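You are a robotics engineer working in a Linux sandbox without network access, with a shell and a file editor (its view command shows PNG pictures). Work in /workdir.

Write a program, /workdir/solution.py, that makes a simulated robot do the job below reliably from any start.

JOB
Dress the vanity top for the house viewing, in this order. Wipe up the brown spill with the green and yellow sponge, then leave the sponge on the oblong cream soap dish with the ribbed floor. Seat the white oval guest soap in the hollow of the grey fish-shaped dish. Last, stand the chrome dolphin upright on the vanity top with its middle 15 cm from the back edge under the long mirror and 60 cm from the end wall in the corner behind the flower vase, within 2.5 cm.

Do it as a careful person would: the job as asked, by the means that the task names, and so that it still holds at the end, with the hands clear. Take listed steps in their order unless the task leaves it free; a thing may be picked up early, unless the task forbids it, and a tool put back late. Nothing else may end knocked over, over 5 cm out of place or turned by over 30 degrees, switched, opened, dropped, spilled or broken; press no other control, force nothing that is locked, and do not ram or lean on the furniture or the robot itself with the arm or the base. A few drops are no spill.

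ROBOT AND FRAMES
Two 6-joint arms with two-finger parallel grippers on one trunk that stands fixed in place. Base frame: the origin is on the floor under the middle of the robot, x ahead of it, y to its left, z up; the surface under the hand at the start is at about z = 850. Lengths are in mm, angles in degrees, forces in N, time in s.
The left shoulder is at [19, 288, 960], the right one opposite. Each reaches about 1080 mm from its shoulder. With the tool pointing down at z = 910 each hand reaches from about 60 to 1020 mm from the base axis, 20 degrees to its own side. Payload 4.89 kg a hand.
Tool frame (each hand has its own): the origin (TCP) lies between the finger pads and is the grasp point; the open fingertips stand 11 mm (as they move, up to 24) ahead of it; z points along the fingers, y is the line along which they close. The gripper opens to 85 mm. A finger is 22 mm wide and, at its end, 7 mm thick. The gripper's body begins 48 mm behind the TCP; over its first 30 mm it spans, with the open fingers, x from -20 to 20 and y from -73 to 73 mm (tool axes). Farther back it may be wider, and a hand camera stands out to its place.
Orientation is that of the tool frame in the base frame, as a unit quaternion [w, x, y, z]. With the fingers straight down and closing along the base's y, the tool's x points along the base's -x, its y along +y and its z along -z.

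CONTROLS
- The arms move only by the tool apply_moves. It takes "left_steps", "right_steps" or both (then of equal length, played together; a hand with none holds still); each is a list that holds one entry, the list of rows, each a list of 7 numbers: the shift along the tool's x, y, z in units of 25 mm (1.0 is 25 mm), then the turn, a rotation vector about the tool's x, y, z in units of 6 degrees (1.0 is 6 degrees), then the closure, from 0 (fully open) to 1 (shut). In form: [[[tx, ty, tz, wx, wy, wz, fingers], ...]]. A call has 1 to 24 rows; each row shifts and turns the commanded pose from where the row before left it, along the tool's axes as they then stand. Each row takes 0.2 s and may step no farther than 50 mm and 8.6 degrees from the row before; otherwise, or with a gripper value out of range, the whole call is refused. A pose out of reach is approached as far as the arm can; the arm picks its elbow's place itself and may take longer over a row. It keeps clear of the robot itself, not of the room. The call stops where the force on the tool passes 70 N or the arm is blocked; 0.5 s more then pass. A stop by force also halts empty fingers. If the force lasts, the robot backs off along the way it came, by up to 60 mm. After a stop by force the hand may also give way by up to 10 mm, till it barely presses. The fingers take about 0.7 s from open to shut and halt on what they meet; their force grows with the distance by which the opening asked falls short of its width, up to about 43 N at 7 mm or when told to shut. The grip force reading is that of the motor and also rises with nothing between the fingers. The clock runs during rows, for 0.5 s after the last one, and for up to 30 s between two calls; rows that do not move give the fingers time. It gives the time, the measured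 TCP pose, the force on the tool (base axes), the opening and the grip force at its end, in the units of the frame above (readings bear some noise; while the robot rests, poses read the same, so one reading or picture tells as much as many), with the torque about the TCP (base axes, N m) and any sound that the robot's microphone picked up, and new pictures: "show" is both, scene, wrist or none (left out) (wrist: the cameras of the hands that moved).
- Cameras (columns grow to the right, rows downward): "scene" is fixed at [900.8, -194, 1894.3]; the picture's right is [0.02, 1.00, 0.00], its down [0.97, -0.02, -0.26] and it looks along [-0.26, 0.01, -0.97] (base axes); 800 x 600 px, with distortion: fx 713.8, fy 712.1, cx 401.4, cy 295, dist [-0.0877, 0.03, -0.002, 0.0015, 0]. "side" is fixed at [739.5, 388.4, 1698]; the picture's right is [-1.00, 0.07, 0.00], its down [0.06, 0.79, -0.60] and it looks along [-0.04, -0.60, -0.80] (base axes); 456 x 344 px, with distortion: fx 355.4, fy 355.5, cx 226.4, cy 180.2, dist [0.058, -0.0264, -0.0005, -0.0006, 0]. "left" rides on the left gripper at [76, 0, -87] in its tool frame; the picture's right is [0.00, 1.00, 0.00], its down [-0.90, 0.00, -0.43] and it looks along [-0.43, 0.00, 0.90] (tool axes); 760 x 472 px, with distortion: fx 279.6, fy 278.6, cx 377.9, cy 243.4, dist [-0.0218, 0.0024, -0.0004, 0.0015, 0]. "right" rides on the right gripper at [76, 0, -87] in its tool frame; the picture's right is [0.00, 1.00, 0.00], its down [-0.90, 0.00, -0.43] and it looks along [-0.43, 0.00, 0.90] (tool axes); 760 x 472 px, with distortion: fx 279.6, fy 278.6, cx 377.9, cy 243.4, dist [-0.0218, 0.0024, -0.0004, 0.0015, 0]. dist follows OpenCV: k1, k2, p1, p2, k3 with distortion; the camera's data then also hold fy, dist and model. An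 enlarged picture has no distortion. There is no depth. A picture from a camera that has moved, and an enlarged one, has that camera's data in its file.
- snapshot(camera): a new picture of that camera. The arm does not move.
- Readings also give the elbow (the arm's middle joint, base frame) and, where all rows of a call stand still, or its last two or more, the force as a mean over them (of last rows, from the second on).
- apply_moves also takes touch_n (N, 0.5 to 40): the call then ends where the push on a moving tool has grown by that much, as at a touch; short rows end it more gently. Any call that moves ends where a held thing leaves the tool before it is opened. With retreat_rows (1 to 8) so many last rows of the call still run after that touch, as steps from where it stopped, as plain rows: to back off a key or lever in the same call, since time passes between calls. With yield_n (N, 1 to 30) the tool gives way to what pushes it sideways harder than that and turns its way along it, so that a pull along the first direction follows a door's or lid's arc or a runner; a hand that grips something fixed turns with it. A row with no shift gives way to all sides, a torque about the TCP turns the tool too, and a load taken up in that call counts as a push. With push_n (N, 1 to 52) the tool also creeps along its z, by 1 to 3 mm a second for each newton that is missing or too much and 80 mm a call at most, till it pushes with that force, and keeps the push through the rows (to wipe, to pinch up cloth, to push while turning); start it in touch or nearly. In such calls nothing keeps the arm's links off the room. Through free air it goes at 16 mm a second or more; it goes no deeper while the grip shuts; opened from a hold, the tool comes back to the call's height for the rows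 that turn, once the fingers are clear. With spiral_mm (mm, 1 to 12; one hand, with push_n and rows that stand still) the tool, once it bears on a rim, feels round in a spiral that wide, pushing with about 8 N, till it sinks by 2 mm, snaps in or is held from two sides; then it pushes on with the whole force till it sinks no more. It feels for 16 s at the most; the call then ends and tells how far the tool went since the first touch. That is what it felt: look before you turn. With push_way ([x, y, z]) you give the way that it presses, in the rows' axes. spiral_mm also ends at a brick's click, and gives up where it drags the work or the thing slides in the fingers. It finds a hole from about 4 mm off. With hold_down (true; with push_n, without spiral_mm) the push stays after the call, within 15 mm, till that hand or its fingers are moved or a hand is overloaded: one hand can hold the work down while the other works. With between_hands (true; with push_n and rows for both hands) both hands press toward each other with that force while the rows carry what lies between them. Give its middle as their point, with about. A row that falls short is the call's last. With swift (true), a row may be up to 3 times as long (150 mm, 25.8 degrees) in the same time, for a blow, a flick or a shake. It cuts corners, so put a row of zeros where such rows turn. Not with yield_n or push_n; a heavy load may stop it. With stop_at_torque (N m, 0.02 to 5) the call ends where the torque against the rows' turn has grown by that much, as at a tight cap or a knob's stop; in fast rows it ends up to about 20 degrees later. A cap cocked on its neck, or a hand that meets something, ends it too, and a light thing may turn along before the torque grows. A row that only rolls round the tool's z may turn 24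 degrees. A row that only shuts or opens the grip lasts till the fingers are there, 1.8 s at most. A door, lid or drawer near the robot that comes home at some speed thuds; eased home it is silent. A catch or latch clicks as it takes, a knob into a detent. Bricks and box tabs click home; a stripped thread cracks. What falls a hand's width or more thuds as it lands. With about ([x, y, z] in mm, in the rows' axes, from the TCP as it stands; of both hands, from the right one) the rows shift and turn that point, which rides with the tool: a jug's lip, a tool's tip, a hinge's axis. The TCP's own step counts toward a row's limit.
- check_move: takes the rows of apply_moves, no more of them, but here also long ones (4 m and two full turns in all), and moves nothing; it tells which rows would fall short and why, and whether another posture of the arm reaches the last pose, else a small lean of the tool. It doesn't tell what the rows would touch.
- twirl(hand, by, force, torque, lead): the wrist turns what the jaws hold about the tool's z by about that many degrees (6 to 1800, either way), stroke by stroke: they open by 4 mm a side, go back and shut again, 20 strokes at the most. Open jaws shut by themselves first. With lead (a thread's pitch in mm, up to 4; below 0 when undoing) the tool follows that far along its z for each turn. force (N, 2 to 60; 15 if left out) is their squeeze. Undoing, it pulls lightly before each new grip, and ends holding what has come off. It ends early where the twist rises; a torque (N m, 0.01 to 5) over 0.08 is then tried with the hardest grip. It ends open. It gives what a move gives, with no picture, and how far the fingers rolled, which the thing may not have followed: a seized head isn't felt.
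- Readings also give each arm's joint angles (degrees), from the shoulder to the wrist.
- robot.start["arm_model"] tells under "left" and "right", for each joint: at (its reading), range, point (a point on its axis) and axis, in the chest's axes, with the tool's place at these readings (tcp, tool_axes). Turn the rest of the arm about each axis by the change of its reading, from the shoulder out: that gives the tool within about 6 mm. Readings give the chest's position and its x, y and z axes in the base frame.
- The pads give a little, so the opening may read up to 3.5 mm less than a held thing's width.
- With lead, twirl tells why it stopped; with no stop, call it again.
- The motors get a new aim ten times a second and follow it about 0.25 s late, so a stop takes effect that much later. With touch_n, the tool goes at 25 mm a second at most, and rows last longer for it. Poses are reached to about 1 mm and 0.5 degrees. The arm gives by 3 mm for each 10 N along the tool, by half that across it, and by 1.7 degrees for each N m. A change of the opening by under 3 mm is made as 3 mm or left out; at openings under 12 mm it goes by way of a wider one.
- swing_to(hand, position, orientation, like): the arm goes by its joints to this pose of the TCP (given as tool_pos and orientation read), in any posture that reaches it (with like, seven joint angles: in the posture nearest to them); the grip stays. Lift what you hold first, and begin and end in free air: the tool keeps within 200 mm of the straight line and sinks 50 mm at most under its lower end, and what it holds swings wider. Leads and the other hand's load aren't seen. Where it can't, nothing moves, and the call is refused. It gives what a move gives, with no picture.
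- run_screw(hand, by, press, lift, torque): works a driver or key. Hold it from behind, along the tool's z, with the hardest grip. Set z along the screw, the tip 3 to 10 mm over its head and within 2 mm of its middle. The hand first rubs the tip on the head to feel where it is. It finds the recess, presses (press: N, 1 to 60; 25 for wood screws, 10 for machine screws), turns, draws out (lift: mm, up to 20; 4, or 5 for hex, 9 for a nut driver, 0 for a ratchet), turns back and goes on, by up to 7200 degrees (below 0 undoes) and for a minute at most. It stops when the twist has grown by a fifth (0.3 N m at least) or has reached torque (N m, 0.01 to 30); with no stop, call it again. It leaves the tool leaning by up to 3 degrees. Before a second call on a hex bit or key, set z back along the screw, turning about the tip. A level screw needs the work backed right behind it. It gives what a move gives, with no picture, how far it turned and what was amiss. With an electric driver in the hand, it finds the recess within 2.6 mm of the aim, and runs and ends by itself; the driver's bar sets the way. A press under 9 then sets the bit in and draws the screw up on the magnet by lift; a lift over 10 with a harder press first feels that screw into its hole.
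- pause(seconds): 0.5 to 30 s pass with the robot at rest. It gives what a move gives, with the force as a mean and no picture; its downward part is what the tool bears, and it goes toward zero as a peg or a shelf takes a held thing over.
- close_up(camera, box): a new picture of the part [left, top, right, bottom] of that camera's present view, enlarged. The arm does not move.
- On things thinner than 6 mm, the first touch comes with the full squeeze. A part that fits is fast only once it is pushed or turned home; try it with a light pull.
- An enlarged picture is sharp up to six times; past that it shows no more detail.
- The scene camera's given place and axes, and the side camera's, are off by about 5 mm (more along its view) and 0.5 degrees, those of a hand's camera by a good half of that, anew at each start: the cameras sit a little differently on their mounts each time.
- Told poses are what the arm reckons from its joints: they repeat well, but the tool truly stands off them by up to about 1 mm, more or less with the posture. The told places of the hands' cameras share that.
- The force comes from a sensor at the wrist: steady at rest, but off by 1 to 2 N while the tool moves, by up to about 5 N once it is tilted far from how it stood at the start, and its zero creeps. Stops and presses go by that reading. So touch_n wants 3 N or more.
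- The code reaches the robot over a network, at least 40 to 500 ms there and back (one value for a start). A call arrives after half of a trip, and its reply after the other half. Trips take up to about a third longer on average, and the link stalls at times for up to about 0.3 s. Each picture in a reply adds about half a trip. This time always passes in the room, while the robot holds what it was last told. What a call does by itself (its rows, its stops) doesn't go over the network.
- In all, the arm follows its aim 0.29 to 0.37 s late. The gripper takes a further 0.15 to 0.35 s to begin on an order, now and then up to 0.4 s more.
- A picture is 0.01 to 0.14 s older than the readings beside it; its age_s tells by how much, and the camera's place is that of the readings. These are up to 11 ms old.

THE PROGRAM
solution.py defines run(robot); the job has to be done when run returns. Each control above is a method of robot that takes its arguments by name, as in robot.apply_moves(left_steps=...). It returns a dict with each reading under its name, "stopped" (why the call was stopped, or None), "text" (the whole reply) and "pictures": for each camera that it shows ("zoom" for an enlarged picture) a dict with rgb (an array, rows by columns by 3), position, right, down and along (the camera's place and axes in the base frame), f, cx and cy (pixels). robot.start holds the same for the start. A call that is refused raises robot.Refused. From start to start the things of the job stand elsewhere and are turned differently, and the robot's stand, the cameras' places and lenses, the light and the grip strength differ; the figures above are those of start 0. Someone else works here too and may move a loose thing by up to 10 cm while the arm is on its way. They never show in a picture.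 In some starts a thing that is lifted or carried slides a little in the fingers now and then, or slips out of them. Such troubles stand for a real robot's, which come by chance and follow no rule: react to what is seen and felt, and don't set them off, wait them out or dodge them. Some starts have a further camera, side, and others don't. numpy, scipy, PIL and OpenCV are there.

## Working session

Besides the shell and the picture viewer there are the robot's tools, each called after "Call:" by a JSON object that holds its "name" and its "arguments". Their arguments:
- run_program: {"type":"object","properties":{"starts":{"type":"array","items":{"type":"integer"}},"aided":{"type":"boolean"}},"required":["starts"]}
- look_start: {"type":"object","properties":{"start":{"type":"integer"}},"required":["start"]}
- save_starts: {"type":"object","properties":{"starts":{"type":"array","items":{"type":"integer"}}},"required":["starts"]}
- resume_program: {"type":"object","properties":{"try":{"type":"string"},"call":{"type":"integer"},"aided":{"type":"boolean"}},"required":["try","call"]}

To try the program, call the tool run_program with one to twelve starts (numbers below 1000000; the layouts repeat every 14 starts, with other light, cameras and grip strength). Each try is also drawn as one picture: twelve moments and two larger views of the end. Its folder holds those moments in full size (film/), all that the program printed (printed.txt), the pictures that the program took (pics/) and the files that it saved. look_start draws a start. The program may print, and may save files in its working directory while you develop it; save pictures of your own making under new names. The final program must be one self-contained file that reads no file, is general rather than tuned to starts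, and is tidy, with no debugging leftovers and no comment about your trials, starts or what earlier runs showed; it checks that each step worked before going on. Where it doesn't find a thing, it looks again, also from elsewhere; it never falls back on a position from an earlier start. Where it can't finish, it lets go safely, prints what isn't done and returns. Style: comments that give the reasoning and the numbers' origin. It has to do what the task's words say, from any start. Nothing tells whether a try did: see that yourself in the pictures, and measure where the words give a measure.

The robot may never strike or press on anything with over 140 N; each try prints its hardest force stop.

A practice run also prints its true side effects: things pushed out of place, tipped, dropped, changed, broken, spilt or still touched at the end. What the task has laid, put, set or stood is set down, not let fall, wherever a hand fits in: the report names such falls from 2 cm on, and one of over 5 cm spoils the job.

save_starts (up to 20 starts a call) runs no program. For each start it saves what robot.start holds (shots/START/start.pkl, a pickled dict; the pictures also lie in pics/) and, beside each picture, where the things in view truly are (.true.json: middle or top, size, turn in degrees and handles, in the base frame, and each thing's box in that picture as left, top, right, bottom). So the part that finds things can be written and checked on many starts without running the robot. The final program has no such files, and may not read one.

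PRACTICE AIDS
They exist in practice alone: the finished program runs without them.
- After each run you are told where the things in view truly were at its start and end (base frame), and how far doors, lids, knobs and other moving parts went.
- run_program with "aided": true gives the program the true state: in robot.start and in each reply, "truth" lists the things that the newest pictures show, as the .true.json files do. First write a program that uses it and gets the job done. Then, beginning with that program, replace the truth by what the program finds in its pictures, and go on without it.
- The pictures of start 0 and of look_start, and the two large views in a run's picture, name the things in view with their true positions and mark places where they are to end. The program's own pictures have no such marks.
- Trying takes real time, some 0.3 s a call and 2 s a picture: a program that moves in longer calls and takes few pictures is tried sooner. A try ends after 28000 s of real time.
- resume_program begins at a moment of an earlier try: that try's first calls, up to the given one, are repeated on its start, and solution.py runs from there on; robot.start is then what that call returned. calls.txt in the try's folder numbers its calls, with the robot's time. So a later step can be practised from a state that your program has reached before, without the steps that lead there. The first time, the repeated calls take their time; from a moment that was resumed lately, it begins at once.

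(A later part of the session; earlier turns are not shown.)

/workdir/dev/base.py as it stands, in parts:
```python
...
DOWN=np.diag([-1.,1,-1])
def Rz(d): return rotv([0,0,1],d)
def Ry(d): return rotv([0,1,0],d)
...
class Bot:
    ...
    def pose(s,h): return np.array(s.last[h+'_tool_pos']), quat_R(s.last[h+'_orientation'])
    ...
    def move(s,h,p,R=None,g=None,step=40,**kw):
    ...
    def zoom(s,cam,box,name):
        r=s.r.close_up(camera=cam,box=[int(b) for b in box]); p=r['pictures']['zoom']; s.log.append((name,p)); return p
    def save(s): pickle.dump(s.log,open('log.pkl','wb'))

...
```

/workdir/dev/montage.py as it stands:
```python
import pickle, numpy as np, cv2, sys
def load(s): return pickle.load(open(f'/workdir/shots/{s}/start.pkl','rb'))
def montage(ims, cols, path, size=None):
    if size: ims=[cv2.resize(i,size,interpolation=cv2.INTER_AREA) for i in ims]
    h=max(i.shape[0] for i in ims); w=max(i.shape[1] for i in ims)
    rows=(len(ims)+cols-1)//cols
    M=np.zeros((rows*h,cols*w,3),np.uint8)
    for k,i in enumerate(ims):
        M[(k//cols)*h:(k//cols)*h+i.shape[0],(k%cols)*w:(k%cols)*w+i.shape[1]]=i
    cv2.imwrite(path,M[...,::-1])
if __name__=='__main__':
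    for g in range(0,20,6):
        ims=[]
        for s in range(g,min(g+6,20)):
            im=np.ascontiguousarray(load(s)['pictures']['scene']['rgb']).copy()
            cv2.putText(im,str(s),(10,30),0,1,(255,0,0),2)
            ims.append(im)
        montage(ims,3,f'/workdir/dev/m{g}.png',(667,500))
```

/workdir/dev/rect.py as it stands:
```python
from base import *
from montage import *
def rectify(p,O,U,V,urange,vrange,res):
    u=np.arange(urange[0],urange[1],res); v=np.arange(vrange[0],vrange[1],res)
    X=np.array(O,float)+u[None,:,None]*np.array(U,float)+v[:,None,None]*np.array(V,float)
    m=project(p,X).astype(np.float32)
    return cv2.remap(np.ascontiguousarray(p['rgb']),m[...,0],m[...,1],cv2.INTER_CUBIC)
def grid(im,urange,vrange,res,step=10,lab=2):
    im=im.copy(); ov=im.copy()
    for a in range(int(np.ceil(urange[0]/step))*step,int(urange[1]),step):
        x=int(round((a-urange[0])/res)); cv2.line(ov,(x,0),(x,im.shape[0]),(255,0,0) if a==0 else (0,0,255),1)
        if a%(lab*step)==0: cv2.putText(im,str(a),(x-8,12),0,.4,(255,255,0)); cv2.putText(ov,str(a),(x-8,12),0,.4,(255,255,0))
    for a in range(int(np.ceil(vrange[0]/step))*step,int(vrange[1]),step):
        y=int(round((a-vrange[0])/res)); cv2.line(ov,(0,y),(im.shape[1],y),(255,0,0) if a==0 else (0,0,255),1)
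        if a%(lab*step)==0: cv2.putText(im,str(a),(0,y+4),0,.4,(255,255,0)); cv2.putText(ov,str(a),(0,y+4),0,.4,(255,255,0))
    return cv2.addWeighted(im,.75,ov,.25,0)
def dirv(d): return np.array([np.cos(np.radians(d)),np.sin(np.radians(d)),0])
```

Call:
{"name": "run_program", "arguments": {"starts": [0], "aided": true}}

```text
start 0: the program ran to its end; ended at 103 s after 42 calls; force stops 0; side effects: none; picture: runs/004_start0/film.png
truly, at the start (base frame, mm): sponge middle [675.0, 30.0, 866.0]; soap dish middle [858.0, 34.0, 862.0], turned -28.0 degrees; guest soap middle [777.0, -244.0, 867.0], turned 88.0 degrees; spa dish top [901.0, -243.0, 854.0], turned 117.0 degrees; chrome dolphin middle [723.0, -455.0, 918.0], turned -180.0 degrees; vanity top top [780.0, -200.0, 850.0], turned -180.0 degrees
truly, at the end (base frame, mm): sponge middle [859.0, 34.0, 879.0]; soap dish middle [858.0, 34.0, 862.0], turned -28.0 degrees; guest soap middle [901.0, -243.0, 871.0], turned 117.0 degrees; spa dish top [901.0, -243.0, 854.0], turned 117.0 degrees; chrome dolphin middle [881.0, -449.0, 918.0], turned -180.0 degrees; vanity top top [780.0, -200.0, 850.0], turned -180.0 degrees; fish soap dish middle [896.0, -233.0, 865.0], turned 117.0 degrees; wooden vase middle [865.0, -865.0, 1089.0], turned 180.0 degrees
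truly, parts that move: vanity top drawer slides from 0 (shut) to 293 (open) mm: 0 at the start, 0 to 0 on the way, 0 at the end
e tool got
right aim [ 901. -243.  870.] got [ 901.4 -243.1  882.9] rot err 0.41 F [-0.3, 0.0, 1.1] gap 45.9 40.6 t 69.0
    {'name': 'guest soap', 'centre': [901.0, -243.0, 871.0], 'size': [64.0, 46.0, 33.0], 'yaw': 117.0, 'tilt': 0, 'foot_top_z': [854.0, 888.0]}
grip 0.35 55.2 0.1 [-0.5, -0.2, -1.2] [901.4, -243.1, 882.5] 71.0
right aim [ 901.4 -243.1  942.5] got [ 900.7 -243.1  942.4] rot err 0.41 F [-0.2, -0.4, -0.5] gap 55.2 0.0 t 72.5
right aim [ 861.4 -243.1 1062.5] got [ 861.8 -243.5 1062.2] rot err 0.47 F [-0.1, -0.3, -0.1] gap 55.2 0.0 t 74.3
    {'name': 'guest soap', 'centre': [901.0, -243.0, 871.0], 'size': [64.0, 46.0, 33.0], 'yaw': 117.0, 'tilt': 0, 'foot_top_z': [854.0, 887.0]}
    {'name': 'spa dish', 'top': [901.0, -243.0, 854.0], 'size': [71.0, 49.0], 'yaw': 117.0}
right aim [ 723. -455. 1060.] got [ 721.9 -454.2 1060.3] rot err 0.32 F [0.2, -0.2, -0.1] gap 85.2 0.0 t 78.7
right aim [ 723. -455.  962.] got [ 723.  -454.3  962. ] rot err 0.26 F [0.1, 0.4, -0.2] gap 85.2 0.1 t 83.7
[0.2, 0.3, 0.2] [-0.03, 0.04, -0.01]
grip 0.45 47.1 0.0 [-0.1, 0.8, 0.0] [722.9, -454.3, 962.0] 87.4
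grip 1 36.0 41.5 [0.8, -0.7, 3.6] [723.1, -454.7, 963.6] 89.6
right aim [ 723. -455.  985.] got [ 722.8 -455.   982.9] rot err 0.49 F [-0.4, 0.1, -2.6] gap 36.0 42.5 t 90.9
    {'name': 'chrome dolphin', 'centre': [723.0, -455.0, 937.0], 'size': [139.0, 64.0, 136.0], 'yaw': -180.0, 'tilt': 1, 'foot_top_z': [868.0, 1006.0]}
[-0.4, 0.2, -2.7] [-0.04, -0.03, -0.03]
right aim [ 880. -450.  985.] got [ 880.3 -450.4  984.8] rot err 0.34 F [-0.4, -0.2, -2.2] gap 36.0 42.6 t 95.8
    {'name': 'chrome dolphin', 'centre': [880.0, -451.0, 939.0], 'size': [139.0, 64.0, 136.0], 'yaw': -180.0, 'tilt': 0, 'foot_top_z': [871.0, 1008.0]}
STOP stopped in row 1 (right hand): the force on the tool changed by as much as was asked; the commanded pose now lies on the row's line, as far along as the tool got
right aim [ 880. -450.  950.] got [ 880.2 -449.8  964. ] rot err 0.36 F [-0.2, 0.1, -2.0] gap 36.0 41.8 t 98.4
    {'name': 'chrome dolphin', 'centre': [880.0, -449.0, 918.0], 'size': [139.0, 64.0, 136.0], 'yaw': -180.0, 'tilt': 0, 'foot_top_z': [850.0, 987.0]}
grip 0.2 68.1 0.1 [-0.2, -0.1, -0.1] [880.3, -449.8, 964.1] 100.7
right aim [ 860. -450. 1080.] got [ 859.2 -449.8 1079.2] rot err 0.23 F [0.3, 0.1, -0.1] gap 68.1 0.0 t 102.3
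    {'name': 'chrome dolphin', 'centre': [881.0, -449.0, 918.0], 'size': [139.0, 64.0, 136.0], 'yaw': -180.0, 'tilt': 0, 'foot_top_z': [850.0, 986.0]}
```

```bash
cd /workdir; cat runs/004_start0/printed.txt | cut -c1-260
```

```text
yaw 40.04972776570827
left aim [ 400  400 1150] got [ 399.8  399.6 1150.5] rot err 0.26 F [0.4, -0.4, -0.1] gap 85.2 0.1 t 2.5
right aim [ 675.   30. 1100.] got [ 675.2   30.2 1099.7] rot err 0.26 F [-0.2, -0.4, 0.5] gap 85.2 0.0 t 6.4
right aim [675.  30. 950.] got [676.3  29.1 950.5] rot err 0.33 F [-0.3, -0.1, 0.2] gap 85.2 0.0 t 8.2
right aim [675.  30. 884.] got [675.   29.6 883.5] rot err 0.37 F [-0.7, 0.5, 1.3] gap 85.2 0.1 t 12.5
grip 0.2 68.4 0.1 [-0.5, 0.5, 1.0] [675.1, 29.6, 883.5] 14.1
grip 0.3 59.7 2.6 [-0.4, 0.3, 1.7] [675.0, 29.6, 884.0] 15.7
grip 0.4 50.7 4.6 [-0.7, -0.3, 3.1] [674.8, 29.7, 885.1] 17.4
grip 0.5 42.3 6.3 [-1.1, -0.9, 3.7] [674.9, 29.7, 886.2] 19.8
right aim [675.  30. 920.] got [674.7  30.6 917.5] rot err 0.51 F [-0.6, -0.5, -0.7] gap 42.3 5.6 t 21.6
    {'name': 'sponge', 'centre': [676.0, 32.0, 893.0], 'corners': [[662.0, -20.0, 880.0], [729.0, 35.0, 881.0], [689.0, 84.0, 882.0], [622.0, 29.0, 880.0]], 'top_z': 911.0}
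right aim [705 -60 920] got [705.9 -60.1 920.6] rot err 0.13 F [-0.7, 1.0, 0.6] gap 42.0 5.8 t 24.0
STOP stopped in row 2 (right hand): the force on the tool changed by as much as was asked; the commanded pose now lies on the row's line, as far along as the tool got
right aim [705 -60 870] got [705.  -60.1 889.2] rot err 0.17 F [-0.6, 0.2, 2.7] gap 42.3 5.8 t 26.8
clock: 26.8
left_tool_pos: [400.2, 399.6, 1150.7]
left_orientation: [0.0, 0.0, 1.0, -0.001]
left_contact_force: [0.2, -0.1, 0.0]
left_ft_torque: [-0.01, 0.0, -0.01]
left_finger_gap: 85.2
left_finger_force: 0.0
left_joint angles: [-19.7, -24.5, 0.0, 107.8, 83.3, 89.9, -19.8]
left_elbow: [-102.9, 354.0, 1347.0]
right_tool_pos: [705.0, -60.1, 889.2]
right_orientation: [0.132, 0.0, 0.991, 0.0]
right_contact_force: [-0.6, 0.2, 2.7]
right_ft_torque: [-0.04, -0.1, -0.03]
right_finger_gap: 42.3
right_finger_force: 5.8
right_joint angles: [20.5, 34.9, 0.0, 87.6, 136.8, 95.3, 19.8]
right_elbow: [284.8, -328.1, 1309.0]
right joints allow a turn about the tool's z of: [150.0, -190.0]
chest position: [0.1, 0.2, 960.1]
chest axes: [[1.0, 0.0, 0.0], [0.0, 1.0, 0.0], [0.0, 0.0, 1.0]]
stopped in row 2 (right hand): the force on the tool changed by as much as was asked; the commanded pose now lies on the row's line, as far along as the tool got
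right aim [ 705.  -190.1  889.2] got [ 705.3 -189.8  884.9] rot err 0.24 F [-0.1, 3.0, 4.8] gap 44.4 7.1 t 30.5
clock: 30.5
left_tool_pos: [400.1, 399.6, 1150.8]
left_orientation: [0.0, 0.0, 1.0, -0.001]
left_contact_force: [-0.2, 0.0, 0.1]
left_ft_torque: [-0.01, -0.04, 0.0]
left_finger_gap: 85.2
left_finger_force: 0.0
left_joint angles: [-19.7, -24.5, 0.0, 107.8, 83.3, 89.9, -19.8]
left_elbow: [-102.9, 354.0, 1347.0]
right_tool_pos: [705.3, -189.8, 884.9]
right_orientation: [0.132, -0.001, 0.991, -0.001]
right_contact_force: [-0.1, 3.0, 4.8]
right_ft_torque: [-0.03, 0.02, -0.02]
right_finger_gap: 44.4
right_finger_force: 7.1
right_joint angles: [9.2, 28.8, 0.0, 98.9, 142.7, 92.4, 8.8]
right_elbow: [261.0, -380.0, 1331.9]
right joints allow a turn about the tool's z of: [160.0, -180.0]
chest position: [0.0, 0.3, 960.1]
chest axes: [[1.0, 0.0, 0.0001], [0.0, 1.0, -0.0001], [-0.0001, 0.0001, 1.0]]
    {'name': 'sponge', 'centre': [707.0, -188.0, 866.0], 'corners': [[662.0, -218.0, 879.0], [750.0, -219.0, 878.0], [751.0, -157.0, 855.0], [663.0, -156.0, 855.0]], 'top_z': 883.0}
right aim [ 605.3 -219.8  980. ] got [ 605.5 -220.7  978.7] rot err 0.17 F [-0.6, 1.0, 0.4] gap 44.1 5.0 t 32.9
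    {'name': 'sponge', 'centre': [607.0, -221.0, 954.0], 'corners': [[564.0, -252.0, 941.0], [650.0, -253.0, 943.0], [651.0, -190.0, 943.0], [564.0, -189.0, 941.0]], 'top_z': 973.0}
right aim [858.  34. 940.] got [857.8  34.3 939.8] rot err 0.16 F [-1.0, 1.1, 0.2] gap 44.1 4.7 t 36.3
    {'name': 'sponge', 'centre': [859.0, 33.0, 915.0], 'corners': [[882.0, -15.0, 904.0], [913.0, 40.0, 903.0], [837.0, 82.0, 902.0], [806.0, 27.0, 902.0]], 'top_z': 934.0}
STOP stopped in row 2 (right hand): the force on the tool changed by as much as was asked; the commanded pose now lies on the row's line, as far along as the tool got
right aim [858.  34. 880.] got [858.2  34.1 898.5] rot err 0.06 F [-0.5, 1.1, 2.4] gap 44.1 5.3 t 39.8
    {'name': 'sponge', 'centre': [860.0, 33.0, 877.0], 'corners': [[883.0, -14.0, 881.0], [912.0, 39.0, 879.0], [836.0, 81.0, 878.0], [807.0, 28.0, 878.0]], 'top_z': 893.0}
grip 0.15 72.0 0.2 [-0.8, 1.0, 0.2] [857.9, 34.3, 897.6] 42.2
right aim [ 797.9   34.3 1047.6] got [ 798.2   33.7 1047.8] rot err 0.06 F [-0.7, 0.8, 0.6] gap 72.0 0.1 t 44.2
    {'name': 'sponge', 'centre': [859.0, 34.0, 879.0], 'corners': [[883.0, -14.0, 883.0], [912.0, 38.0, 882.0], [834.0, 82.0, 890.0], [804.0, 30.0, 890.0]], 'top_z': 896.0}
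    {'name': 'soap dish', 'centre': [858.0, 34.0, 862.0], 'size': [125.0, 90.0, 24.0], 'yaw': -28.0, 'tilt': 0, 'foot_top_z': [850.0, 874.0]}
right aim [ 777. -244. 1040.] got [ 777.4 -243.4 1039.4] rot err 0.33 F [-0.4, 0.5, 0.2] gap 72.0 0.1 t 48.6
right aim [ 777. -244.  879.] got [ 776.8 -244.8  878.7] rot err 0.19 F [-0.4, 0.1, 0.6] gap 72.0 0.0 t 56.1
grip 0.4 51.3 0.1 [-0.6, 0.1, 0.5] [776.9, -244.8, 878.8] 57.9
grip 0.5 45.9 16.7 [-0.2, 0.5, 0.4] [776.8, -244.8, 878.9] 59.5
grip 0.6 45.9 41.0 [-0.4, 0.4, 0.5] [776.8, -244.8, 879.0] 61.0
grip 1 45.9 40.5 [-0.6, 0.5, 0.7] [776.8, -244.8, 879.0] 62.2
right aim [ 777. -244.  930.] got [ 776.9 -243.7  929.6] rot err 0.19 F [0.0, -0.4, -1.5] gap 45.9 40.5 t 63.6
    {'name': 'guest soap', 'centre': [777.0, -243.0, 917.0], 'size': [64.0, 46.0, 33.0], 'yaw': 88.0, 'tilt': 0, 'foot_top_z': [901.0, 934.0]}
right aim [ 901. -243.  930.] got [ 901.3 -241.9  929.7] rot err 0.58 F [-0.5, -0.8, -0.3] gap 45.9 40.4 t 65.8
STOP stopped in row 2 (right hand): the force on the tool changed by as much as was asked; the commanded pose now lies on the row's line, as far along as the tool got
right aim [ 901. -243.  870.] got [ 901.4 -243.1  882.9] rot err 0.41 F [-0.3, 0.0, 1.1] gap 45.9 40.6 t 69.0
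    {'name': 'guest soap', 'centre': [901.0, -243.0, 871.0], 'size': [64.0, 46.0, 33.0], 'yaw': 117.0, 'tilt': 0, 'foot_top_z': [854.0, 888.0]}
grip 0.35 55.2 0.1 [-0.5, -0.2, -1.2] [901.4, -243.1, 882.5] 71.0
right aim [ 901.4 -243.1  942.5] got [ 900.7 -243.1  942.4] rot err 0.41 F [-0.2, -0.4, -0.5] gap 55.2 0.0 t 72.5
right aim [ 861.4 -243.1 1062.5] got [ 861.8 -243.5 1062.2] rot err 0.47 F [-0.1, -0.3, -0.1] gap 55.2 0.0 t 74.3
    {'name': 'guest soap', 'centre': [901.0, -243.0, 871.0], 'size': [64.0, 46.0, 33.0], 'yaw': 117.0, 'tilt': 0, 'foot_top_z': [854.0, 887.0]}
    {'name': 'spa dish', 'top': [901.0, -243.0, 854.0], 'size': [71.0, 49.0], 'yaw': 117.0}
right aim [ 723. -455. 1060.] got [ 721.9 -454.2 1060.3] rot err 0.32 F [0.2, -0.2, -0.1] gap 85.2 0.0 t 78.7
right aim [ 723. -455.  962.] got [ 723.  -454.3  962. ] rot err 0.26 F [0.1, 0.4, -0.2] gap 85.2 0.1 t 83.7
[0.2, 0.3, 0.2] [-0.03, 0.04, -0.01]
grip 0.45 47.1 0.0 [-0.1, 0.8, 0.0] [722.9, -454.3, 962.0] 87.4
grip 1 36.0 41.5 [0.8, -0.7, 3.6] [723.1, -454.7, 963.6] 89.6
right aim [ 723. -455.  985.] got [ 722.8 -455.   982.9] rot err 0.49 F [-0.4, 0.1, -2.6] gap 36.0 42.5 t 90.9
    {'name': 'chrome dolphin', 'centre': [723.0, -455.0, 937.0], 'size': [139.0, 64.0, 136.0], 'yaw': -180.0, 'tilt': 1, 'foot_top_z': [868.0, 1006.0]}
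[-0.4, 0.2, -2.7] [-0.04, -0.03, -0.03]
right aim [ 880. -450.  985.] got [ 880.3 -450.4  984.8] rot err 0.34 F [-0.4, -0.2, -2.2] gap 36.0 42.6 t 95.8
    {'name': 'chrome dolphin', 'centre': [880.0, -451.0, 939.0], 'size': [139.0, 64.0, 136.0], 'yaw': -180.0, 'tilt': 0, 'foot_top_z': [871.0, 1008.0]}
STOP stopped in row 1 (right hand): the force on the tool changed by as much as was asked; the commanded pose now lies on the row's line, as far along as the tool got
right aim [ 880. -450.  950.] got [ 880.2 -449.8  964. ] rot err 0.36 F [-0.2, 0.1, -2.0] gap 36.0 41.8 t 98.4
    {'name': 'chrome dolphin', 'centre': [880.0, -449.0, 918.0], 'size': [139.0, 64.0, 136.0], 'yaw': -180.0, 'tilt': 0, 'foot_top_z': [850.0, 987.0]}
grip 0.2 68.1 0.1 [-0.2, -0.1, -0.1] [880.3, -449.8, 964.1] 100.7
right aim [ 860. -450. 1080.] got [ 859.2 -449.8 1079.2] rot err 0.23 F [0.3, 0.1, -0.1] gap 68.1 0.0 t 102.3
    {'name': 'chrome dolphin', 'centre': [881.0, -449.0, 918.0], 'size': [139.0, 64.0, 136.0], 'yaw': -180.0, 'tilt': 0, 'foot_top_z': [850.0, 986.0]}
```

View /workdir/runs/004_start0/film.png

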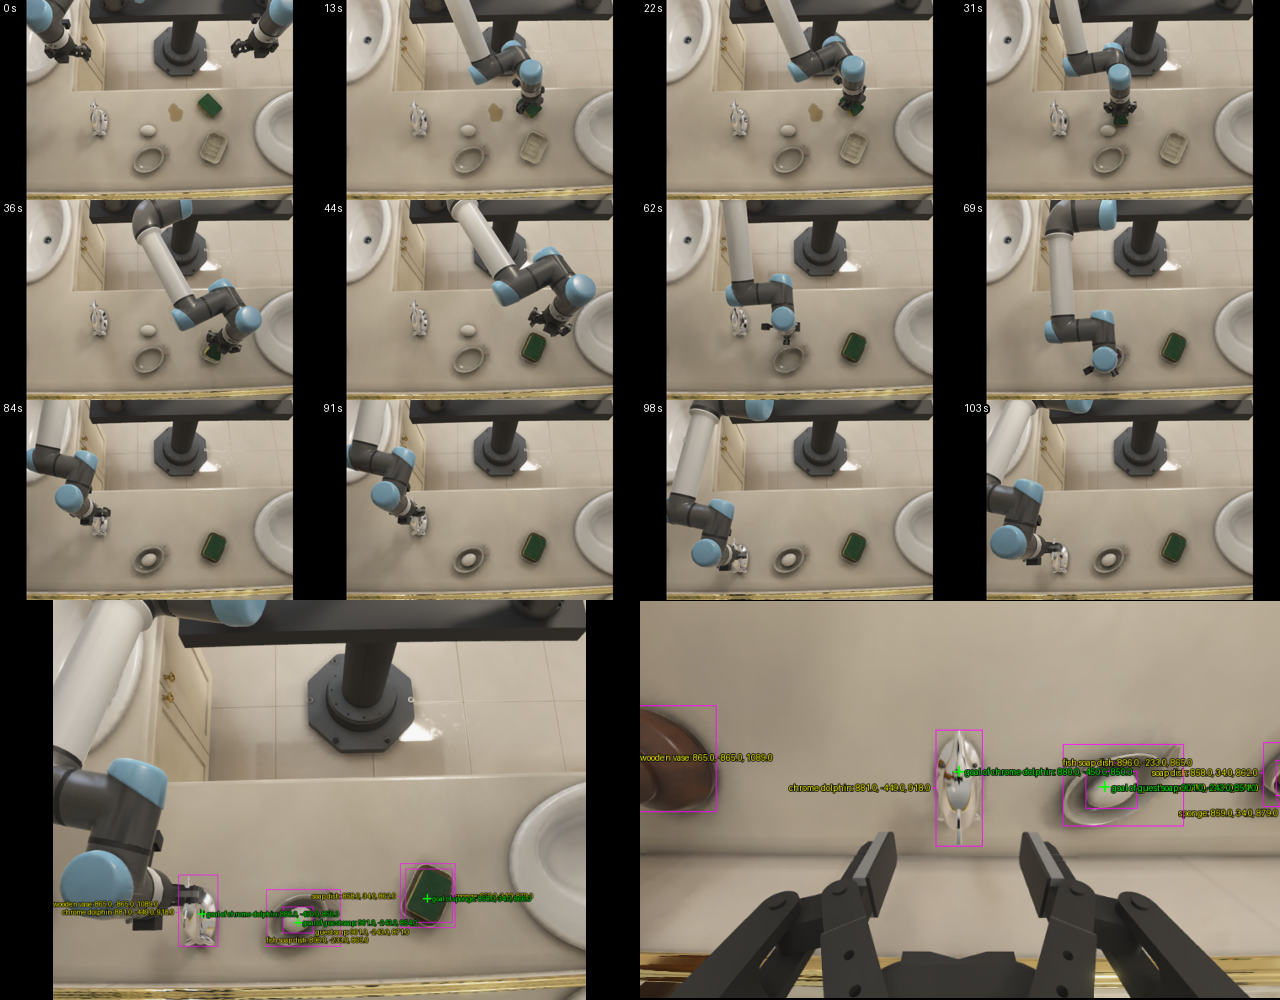

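```bash
cd /workdir/dev && ls -la --time-style=full-iso ../runs/004_start0/ ../runs/004_start0/pics | cut -c24- | head -40; python3 -c "
from montage import *
L=pickle.load(open('/workdir/runs/004_start0/log.pkl','rb'))
montage([p['rgb'] for n,p in L],3,'/workdir/dev/a.png',(667,414))
print([n for n,p in L])
"
```

```text
t     4096 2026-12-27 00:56:37.849460225 +0000 .
t     4096 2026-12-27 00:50:21.401477131 +0000 ..
t      895 1970-01-01 00:00:00.000000000 +0000 calls.txt
t     4096 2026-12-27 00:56:37.841460225 +0000 film
t  1186920 1970-01-01 00:00:00.000000000 +0000 film.png
t 11130382 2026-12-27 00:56:02.573461809 +0000 log.pkl
t     4096 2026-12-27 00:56:02.520331299 +0000 pics
t     8361 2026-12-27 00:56:02.561461809 +0000 printed.txt
t     5888 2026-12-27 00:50:21.407352317 +0000 solution.py

:

t   4096 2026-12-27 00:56:02.520331299 +0000 .
t   4096 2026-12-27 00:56:37.849460225 +0000 ..
t    272 1970-01-01 00:00:00.000000000 +0000 000_left.json
t 545603 1970-01-01 00:00:00.000000000 +0000 000_left.png
t    274 1970-01-01 00:00:00.000000000 +0000 000_right.json
t 413142 1970-01-01 00:00:00.000000000 +0000 000_right.png
t    272 1970-01-01 00:00:00.000000000 +0000 000_scene.json
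t 668454 1970-01-01 00:00:00.000000000 +0000 000_scene.png
t    273 1970-01-01 00:00:00.000000000 +0000 000_side.json
t 194343 1970-01-01 00:00:00.000000000 +0000 000_side.png
t    274 1970-01-01 00:00:00.000000000 +0000 005_right.json
t 409881 1970-01-01 00:00:00.000000000 +0000 005_right.png
t    273 1970-01-01 00:00:00.000000000 +0000 013_right.json
t 403336 1970-01-01 00:00:00.000000000 +0000 013_right.png
t    273 1970-01-01 00:00:00.000000000 +0000 014_right.json
t 406892 1970-01-01 00:00:00.000000000 +0000 014_right.png
t    272 1970-01-01 00:00:00.000000000 +0000 014_scene.json
t 662421 1970-01-01 00:00:00.000000000 +0000 014_scene.png
t    274 1970-01-01 00:00:00.000000000 +0000 018_right.json
t 392360 1970-01-01 00:00:00.000000000 +0000 018_right.png
t    272 1970-01-01 00:00:00.000000000 +0000 018_scene.json
t 661622 1970-01-01 00:00:00.000000000 +0000 018_scene.png
t    274 1970-01-01 00:00:00.000000000 +0000 019_right.json
t 413435 1970-01-01 00:00:00.000000000 +0000 019_right.png
t    272 1970-01-01 00:00:00.000000000 +0000 019_scene.json
t 661104 1970-01-01 00:00:00.000000000 +0000 019_scene.png
['pre', 'held', 'lift', 'wiped', 'after', 'overdish', 'placed', 'soap', 'placed', 'dolphin']
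```

View /workdir/dev/a.png

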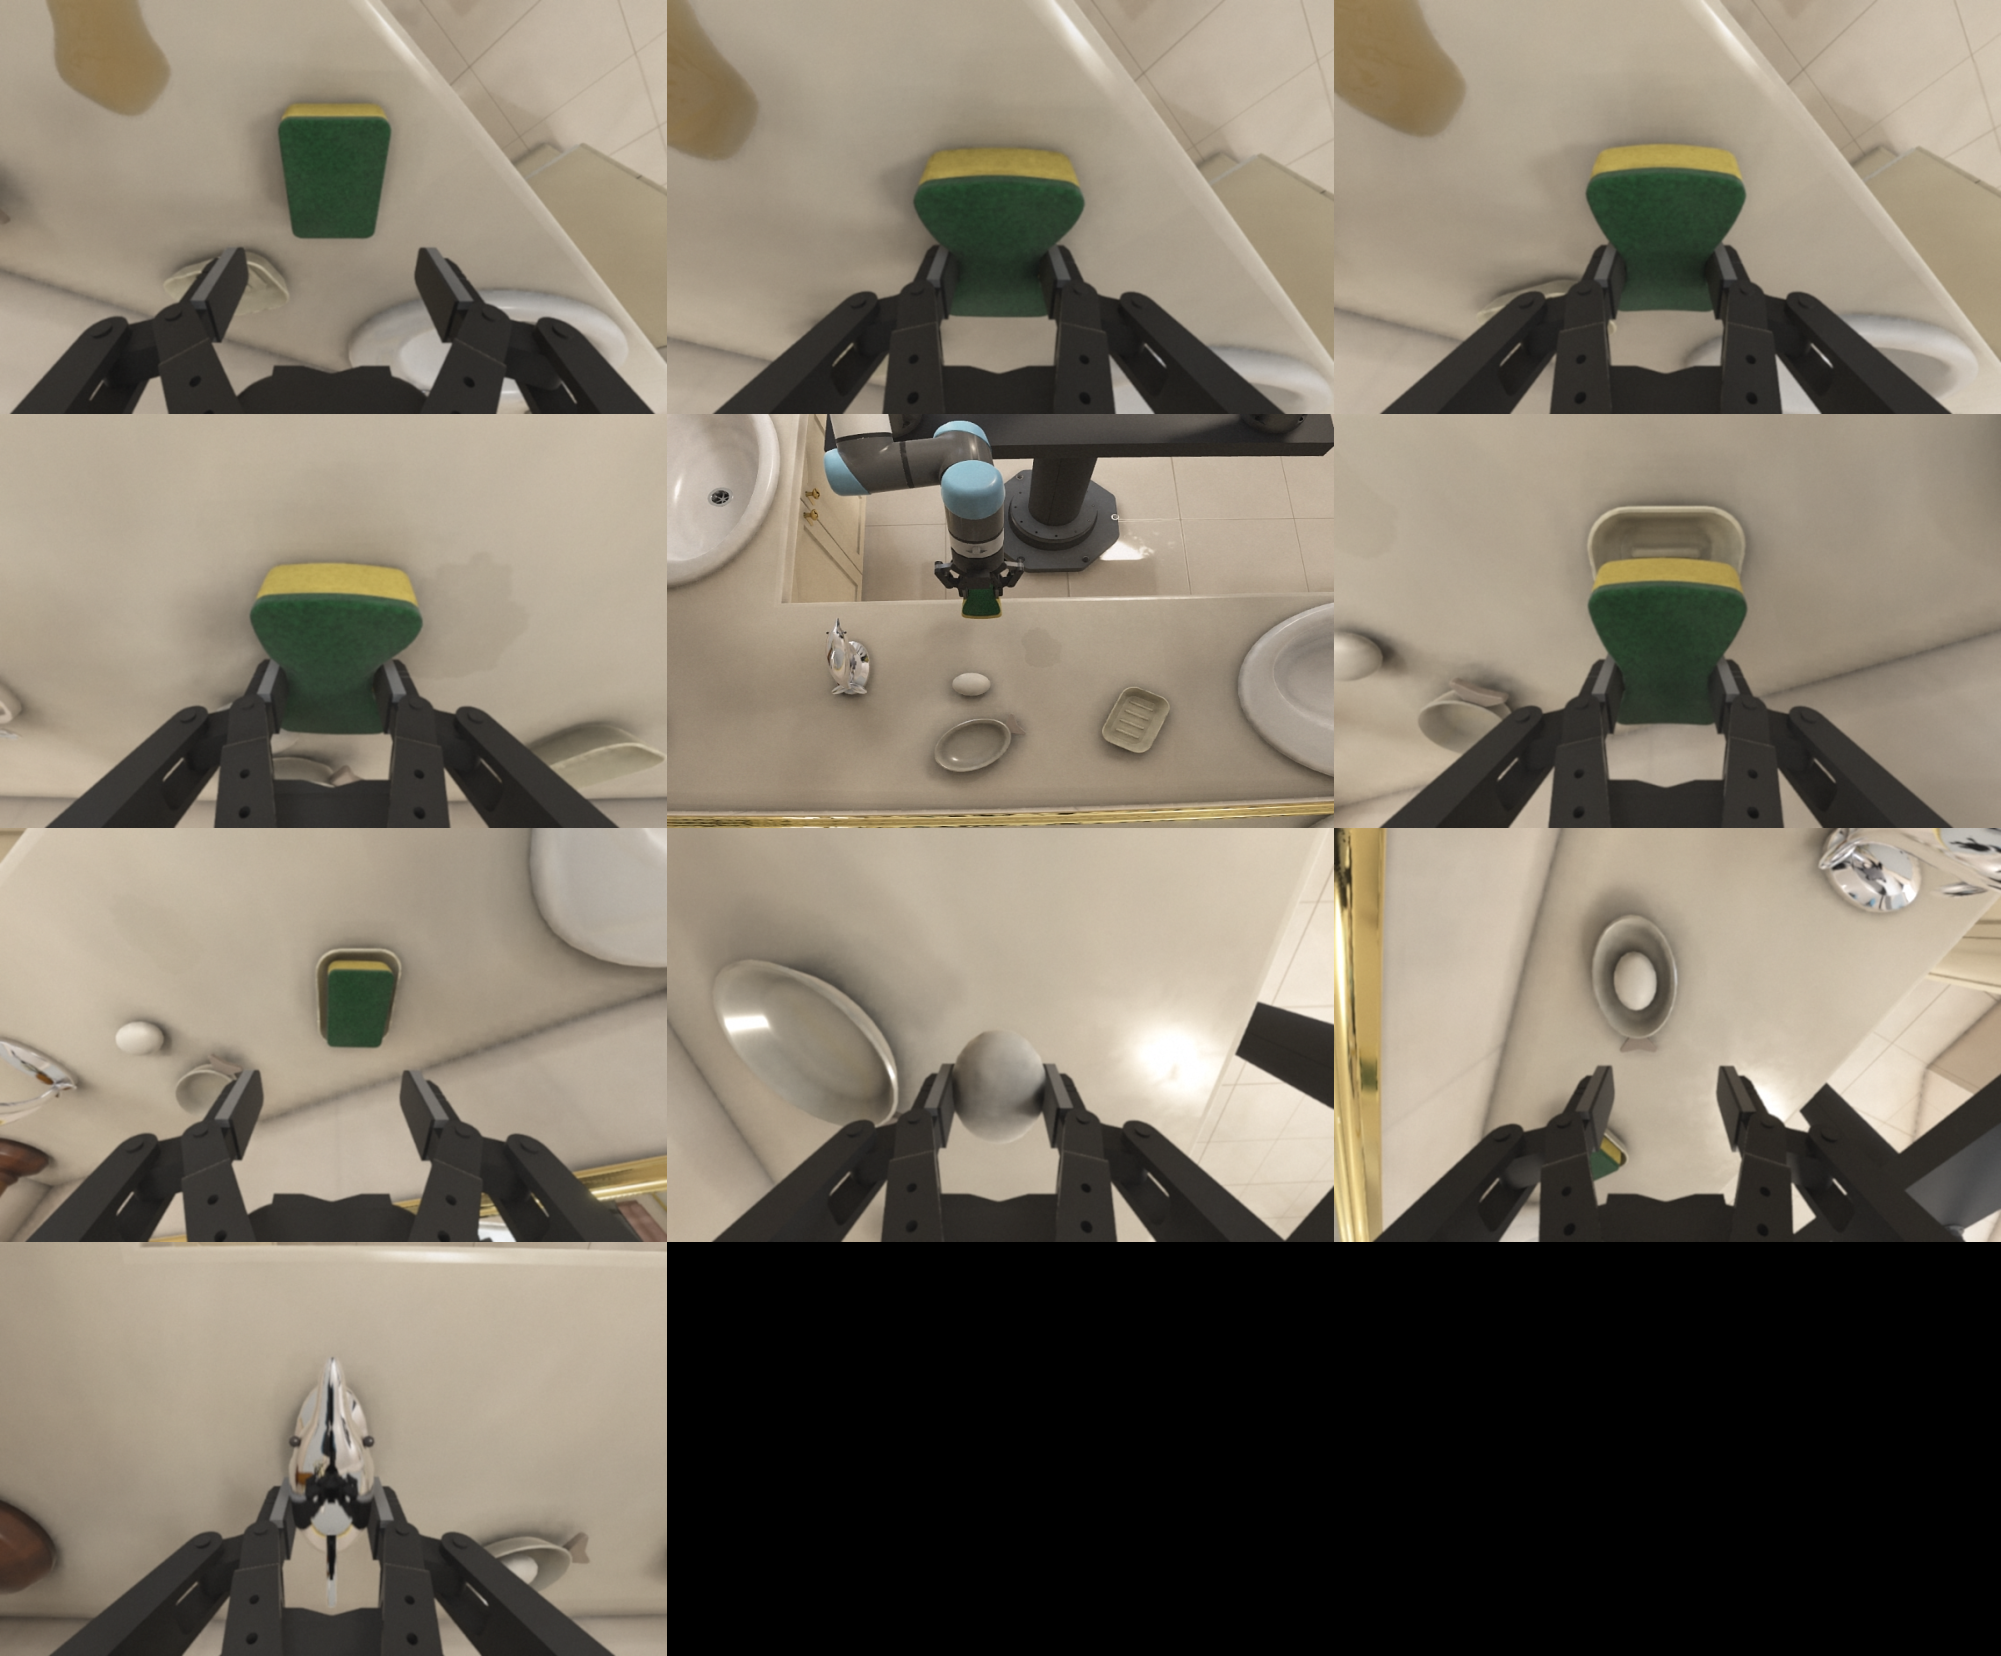

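```bash
cd /workdir && cat dev/base.py > solution.py; cat >> solution.py <<'EOF'

def run(robot):
    b=Bot(robot)
    # left hand looks at the right hand from the side
    b.move('right',[600,-330,1100],DOWN)
    R=Rz(-90)@Ry(-75)@DOWN
    b.move('left',[600,150,1200],Rz(-90)@Ry(-40)@DOWN)
    b.move('left',[600,50,1250],R)
    def z(n):
        b.zoom('left',[200,0,560,270],n); b.log[-1][1]['tool']=b.pose('right'); b.log[-1][1]['gap']=b.last['right_finger_gap']
    z('x open')
    b.move('right',[600,-330,1100],Rz(-90)@DOWN); z('y open')
    b.move('right',[600,-330,1100],g=0.3); b.move('right',[600,-330,1100],g=0.3); z('y 60')
    b.move('right',[600,-330,1100],g=0.55); b.move('right',[600,-330,1100],g=0.55); z('y 38')
    # does a call start from the commanded or the measured pose?
    for k in range(3):
        r=robot.apply_moves(right_steps=[[[0.4,0,0,0,0,0,0.55]]]); print(r['right_tool_pos'],r['clock'])
        r=robot.apply_moves(right_steps=[[[-0.4,0,0,0,0,0,0.55]]]); print(r['right_tool_pos'],r['clock'])
    r=robot.apply_moves(right_steps=[[[1.9,0,0,0,0,0,0.55]]*3]); print(r['right_tool_pos'],r['clock'])
    r=robot.pause(seconds=1); print(r['right_tool_pos'],r['clock'])
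    r=robot.apply_moves(right_steps=[[[-1.9,0,0,0,0,0,0.55]]*3]); print(r['right_tool_pos'],r['clock'])
    r=robot.pause(seconds=1); print(r['right_tool_pos'],r['clock'])
    r=robot.apply_moves(right_steps=[[[1,0,0,0,0,1.4,0.55]]*4]); print(r['right_tool_pos'],r['right_orientation'],r['clock'])
    b.save()
EOF
```

```text
(no output)
```

Call:
{"name": "run_program", "arguments": {"starts": [1,4], "aided": true}}

```text
start 1: the program ran to its end; ended at 38 s after 23 calls; force stops 0; side effects: sponge was laid on the spill, not wiped over it; picture: runs/005_start1/film.png
truly, at the start (base frame, mm): sponge middle [706.0, -10.0, 866.0]; soap dish middle [936.0, 0.0, 862.0], turned 32.0 degrees; guest soap middle [680.0, -546.0, 867.0], turned 56.0 degrees; spa dish top [896.0, -191.0, 854.0], turned 176.0 degrees; chrome dolphin middle [810.0, -450.0, 918.0], turned 180.0 degrees; vanity top top [780.0, -250.0, 850.0], turned 180.0 degrees; fish soap dish middle [885.0, -191.0, 865.0], turned 176.0 degrees
truly, at the end (base frame, mm): sponge middle [706.0, -10.0, 866.0]; soap dish middle [936.0, 0.0, 862.0], turned 32.0 degrees; guest soap middle [680.0, -546.0, 867.0], turned 56.0 degrees; spa dish top [896.0, -191.0, 854.0], turned 176.0 degrees; chrome dolphin middle [810.0, -450.0, 918.0], turned 180.0 degrees; vanity top top [780.0, -250.0, 850.0], turned 180.0 degrees; fish soap dish middle [885.0, -191.0, 865.0], turned 176.0 degrees
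right aim [ 600 -330 1100] got [ 600.  -330.6 1100. ] rot err 0.16 F [-0.1, -0.6, 0.0] gap 85.1 0.2 t 3.0
left aim [ 600  150 1200] got [ 599.9  150.7 1200.7] rot err 0.27 F [-1.6, -1.9, -0.3] gap 85.1 0.1 t 6.5
left aim [ 600   50 1250] got [ 600.    48.9 1249.2] rot err 0.21 F [-2.1, -2.0, -1.6] gap 85.1 0.1 t 8.5
right aim [ 600 -330 1100] got [ 600.3 -329.7 1100.2] rot err 0.34 F [-0.3, 0.2, 0.0] gap 85.1 0.0 t 13.3
right aim [ 600 -330 1100] got [ 600.3 -329.6 1100.2] rot err 0.00 F [-0.2, -0.1, 0.3] gap 59.2 0.0 t 15.4
right aim [ 600 -330 1100] got [ 599.3 -330.8 1100.2] rot err 0.00 F [0.3, 0.3, 0.1] gap 59.2 0.1 t 16.5
right aim [ 600 -330 1100] got [ 600.  -329.6 1099.3] rot err 0.00 F [-0.5, -0.2, -0.2] gap 38.4 0.0 t 18.8
right aim [ 600 -330 1100] got [ 600.1 -329.6 1100.3] rot err 0.00 F [-0.5, -0.2, 0.2] gap 38.4 0.1 t 20.0
[599.8, -320.0, 1100.2] 21.7
[600.2, -330.0, 1100.3] 22.9
[600.0, -320.4, 1100.3] 24.1
[600.3, -329.7, 1100.4] 25.2
[599.8, -319.6, 1100.2] 26.4
[600.1, -329.9, 1100.3] 27.6
[600.3, -188.2, 1100.5] 30.0
[600.3, -188.3, 1100.5] 31.8
[600.3, -330.1, 1100.7] 34.2
[600.3, -330.0, 1100.7] 36.1
[621.2, -233.2, 1100.8] [-0.001, 0.88, 0.476, -0.004] 37.9

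start 4: the program ran to its end; ended at 31 s after 23 calls; force stops 0; side effects: sponge was laid on the spill, not wiped over it; picture: runs/005_start4/film.png
truly, at the start (base frame, mm): sponge middle [749.0, 134.0, 866.0]; soap dish middle [947.0, 15.0, 862.0], turned -128.0 degrees; guest soap middle [730.0, -213.0, 867.0], turned 91.0 degrees; spa dish top [900.0, -150.0, 854.0], turned -17.0 degrees; chrome dolphin middle [816.0, -352.0, 918.0], turned -180.0 degrees; vanity top top [830.0, -200.0, 850.0], turned -180.0 degrees; fish soap dish middle [910.0, -153.0, 865.0], turned -17.0 degrees
truly, at the end (base frame, mm): sponge middle [749.0, 134.0, 866.0]; soap dish middle [947.0, 15.0, 862.0], turned -128.0 degrees; guest soap middle [730.0, -213.0, 867.0], turned 91.0 degrees; spa dish top [900.0, -150.0, 854.0], turned -17.0 degrees; chrome dolphin middle [816.0, -352.0, 918.0], turned -180.0 degrees; vanity top top [830.0, -200.0, 850.0], turned -180.0 degrees; fish soap dish middle [910.0, -153.0, 865.0], turned -17.0 degrees
right aim [ 600 -330 1100] got [ 600.2 -329.7 1100. ] rot err 0.16 F [0.1, -0.3, -0.2] gap 85.1 0.0 t 1.4
left aim [ 600  150 1200] got [ 600.6  150.3 1200.1] rot err 0.40 F [1.6, 2.0, 1.3] gap 85.1 0.0 t 4.8
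left aim [ 600   50 1250] got [ 598.9   50.3 1249.3] rot err 0.43 F [2.3, 3.1, 2.3] gap 85.1 0.0 t 6.6
right aim [ 600 -330 1100] got [ 600.4 -330.  1100.2] rot err 0.18 F [0.0, -0.1, 0.1] gap 85.1 0.1 t 10.2
right aim [ 600 -330 1100] got [ 599.5 -329.6 1100.2] rot err 0.08 F [0.2, -0.4, 0.3] gap 59.2 0.0 t 12.0
right aim [ 600 -330 1100] got [ 600.4 -330.  1100. ] rot err 0.00 F [0.1, -0.2, 0.6] gap 59.2 0.1 t 13.1
right aim [ 600 -330 1100] got [ 600.3 -330.  1100. ] rot err 0.00 F [0.1, -0.1, 0.6] gap 38.3 0.0 t 14.9
right aim [ 600 -330 1100] got [ 599.5 -330.4 1100. ] rot err 0.00 F [-0.1, 0.0, 0.0] gap 38.3 0.1 t 15.9
[599.2, -320.3, 1099.9] 17.2
[599.3, -330.3, 1099.9] 18.3
[599.2, -320.4, 1099.6] 19.3
[599.3, -329.9, 1099.6] 20.3
[599.3, -320.0, 1099.9] 21.3
[599.3, -330.1, 1099.6] 22.4
[599.2, -187.2, 1099.8] 23.8
[599.1, -187.5, 1099.8] 25.5
[599.2, -330.2, 1100.1] 27.1
[599.2, -330.1, 1100.0] 28.8
[620.3, -233.6, 1099.9] [0.0, 0.882, 0.471, 0.001] 30.4
```

```bash
cd /workdir; ls -lad --time-style=full-iso runs/*/solution.py runs/*/printed.txt
```

```text
-rw-r--r-- 1 agent agent 3203 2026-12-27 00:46:55.922023184 +0000 runs/003_start1/printed.txt
-rw-r--r-- 1 agent agent 3733 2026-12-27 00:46:18.320755814 +0000 runs/003_start1/solution.py
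-rw-r--r-- 1 agent agent 8361 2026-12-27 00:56:02.561461809 +0000 runs/004_start0/printed.txt
-rw-r--r-- 1 agent agent 5888 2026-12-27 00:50:21.407352317 +0000 runs/004_start0/solution.py
-rw-r--r-- 1 agent agent 1200 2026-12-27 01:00:35.469449553 +0000 runs/005_start1/printed.txt
-rw-r--r-- 1 agent agent 3899 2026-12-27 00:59:26.028742186 +0000 runs/005_start1/solution.py
-rw-r--r-- 1 agent agent 1188 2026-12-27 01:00:28.166194338 +0000 runs/005_start4/printed.txt
-rw-r--r-- 1 agent agent 3899 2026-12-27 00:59:30.024967229 +0000 runs/005_start4/solution.py
```

```bash
cd /workdir/dev && python3 -c "
from rect import *
L=pickle.load(open('/workdir/runs/005_start1/log.pkl','rb'))
ims=[]
for n,p in L:
    t,R=p['tool']
    U=R[:,0] if n[0]=='x' else R[:,1]
    ur=(-130,130);vr=(-300,50);res=.52
    ims.append(grid(rectify(p,t,U,R[:,2],ur,vr,res),ur,vr,res))
montage(ims,4,'a.png')
"
```

```text
(no output)
```

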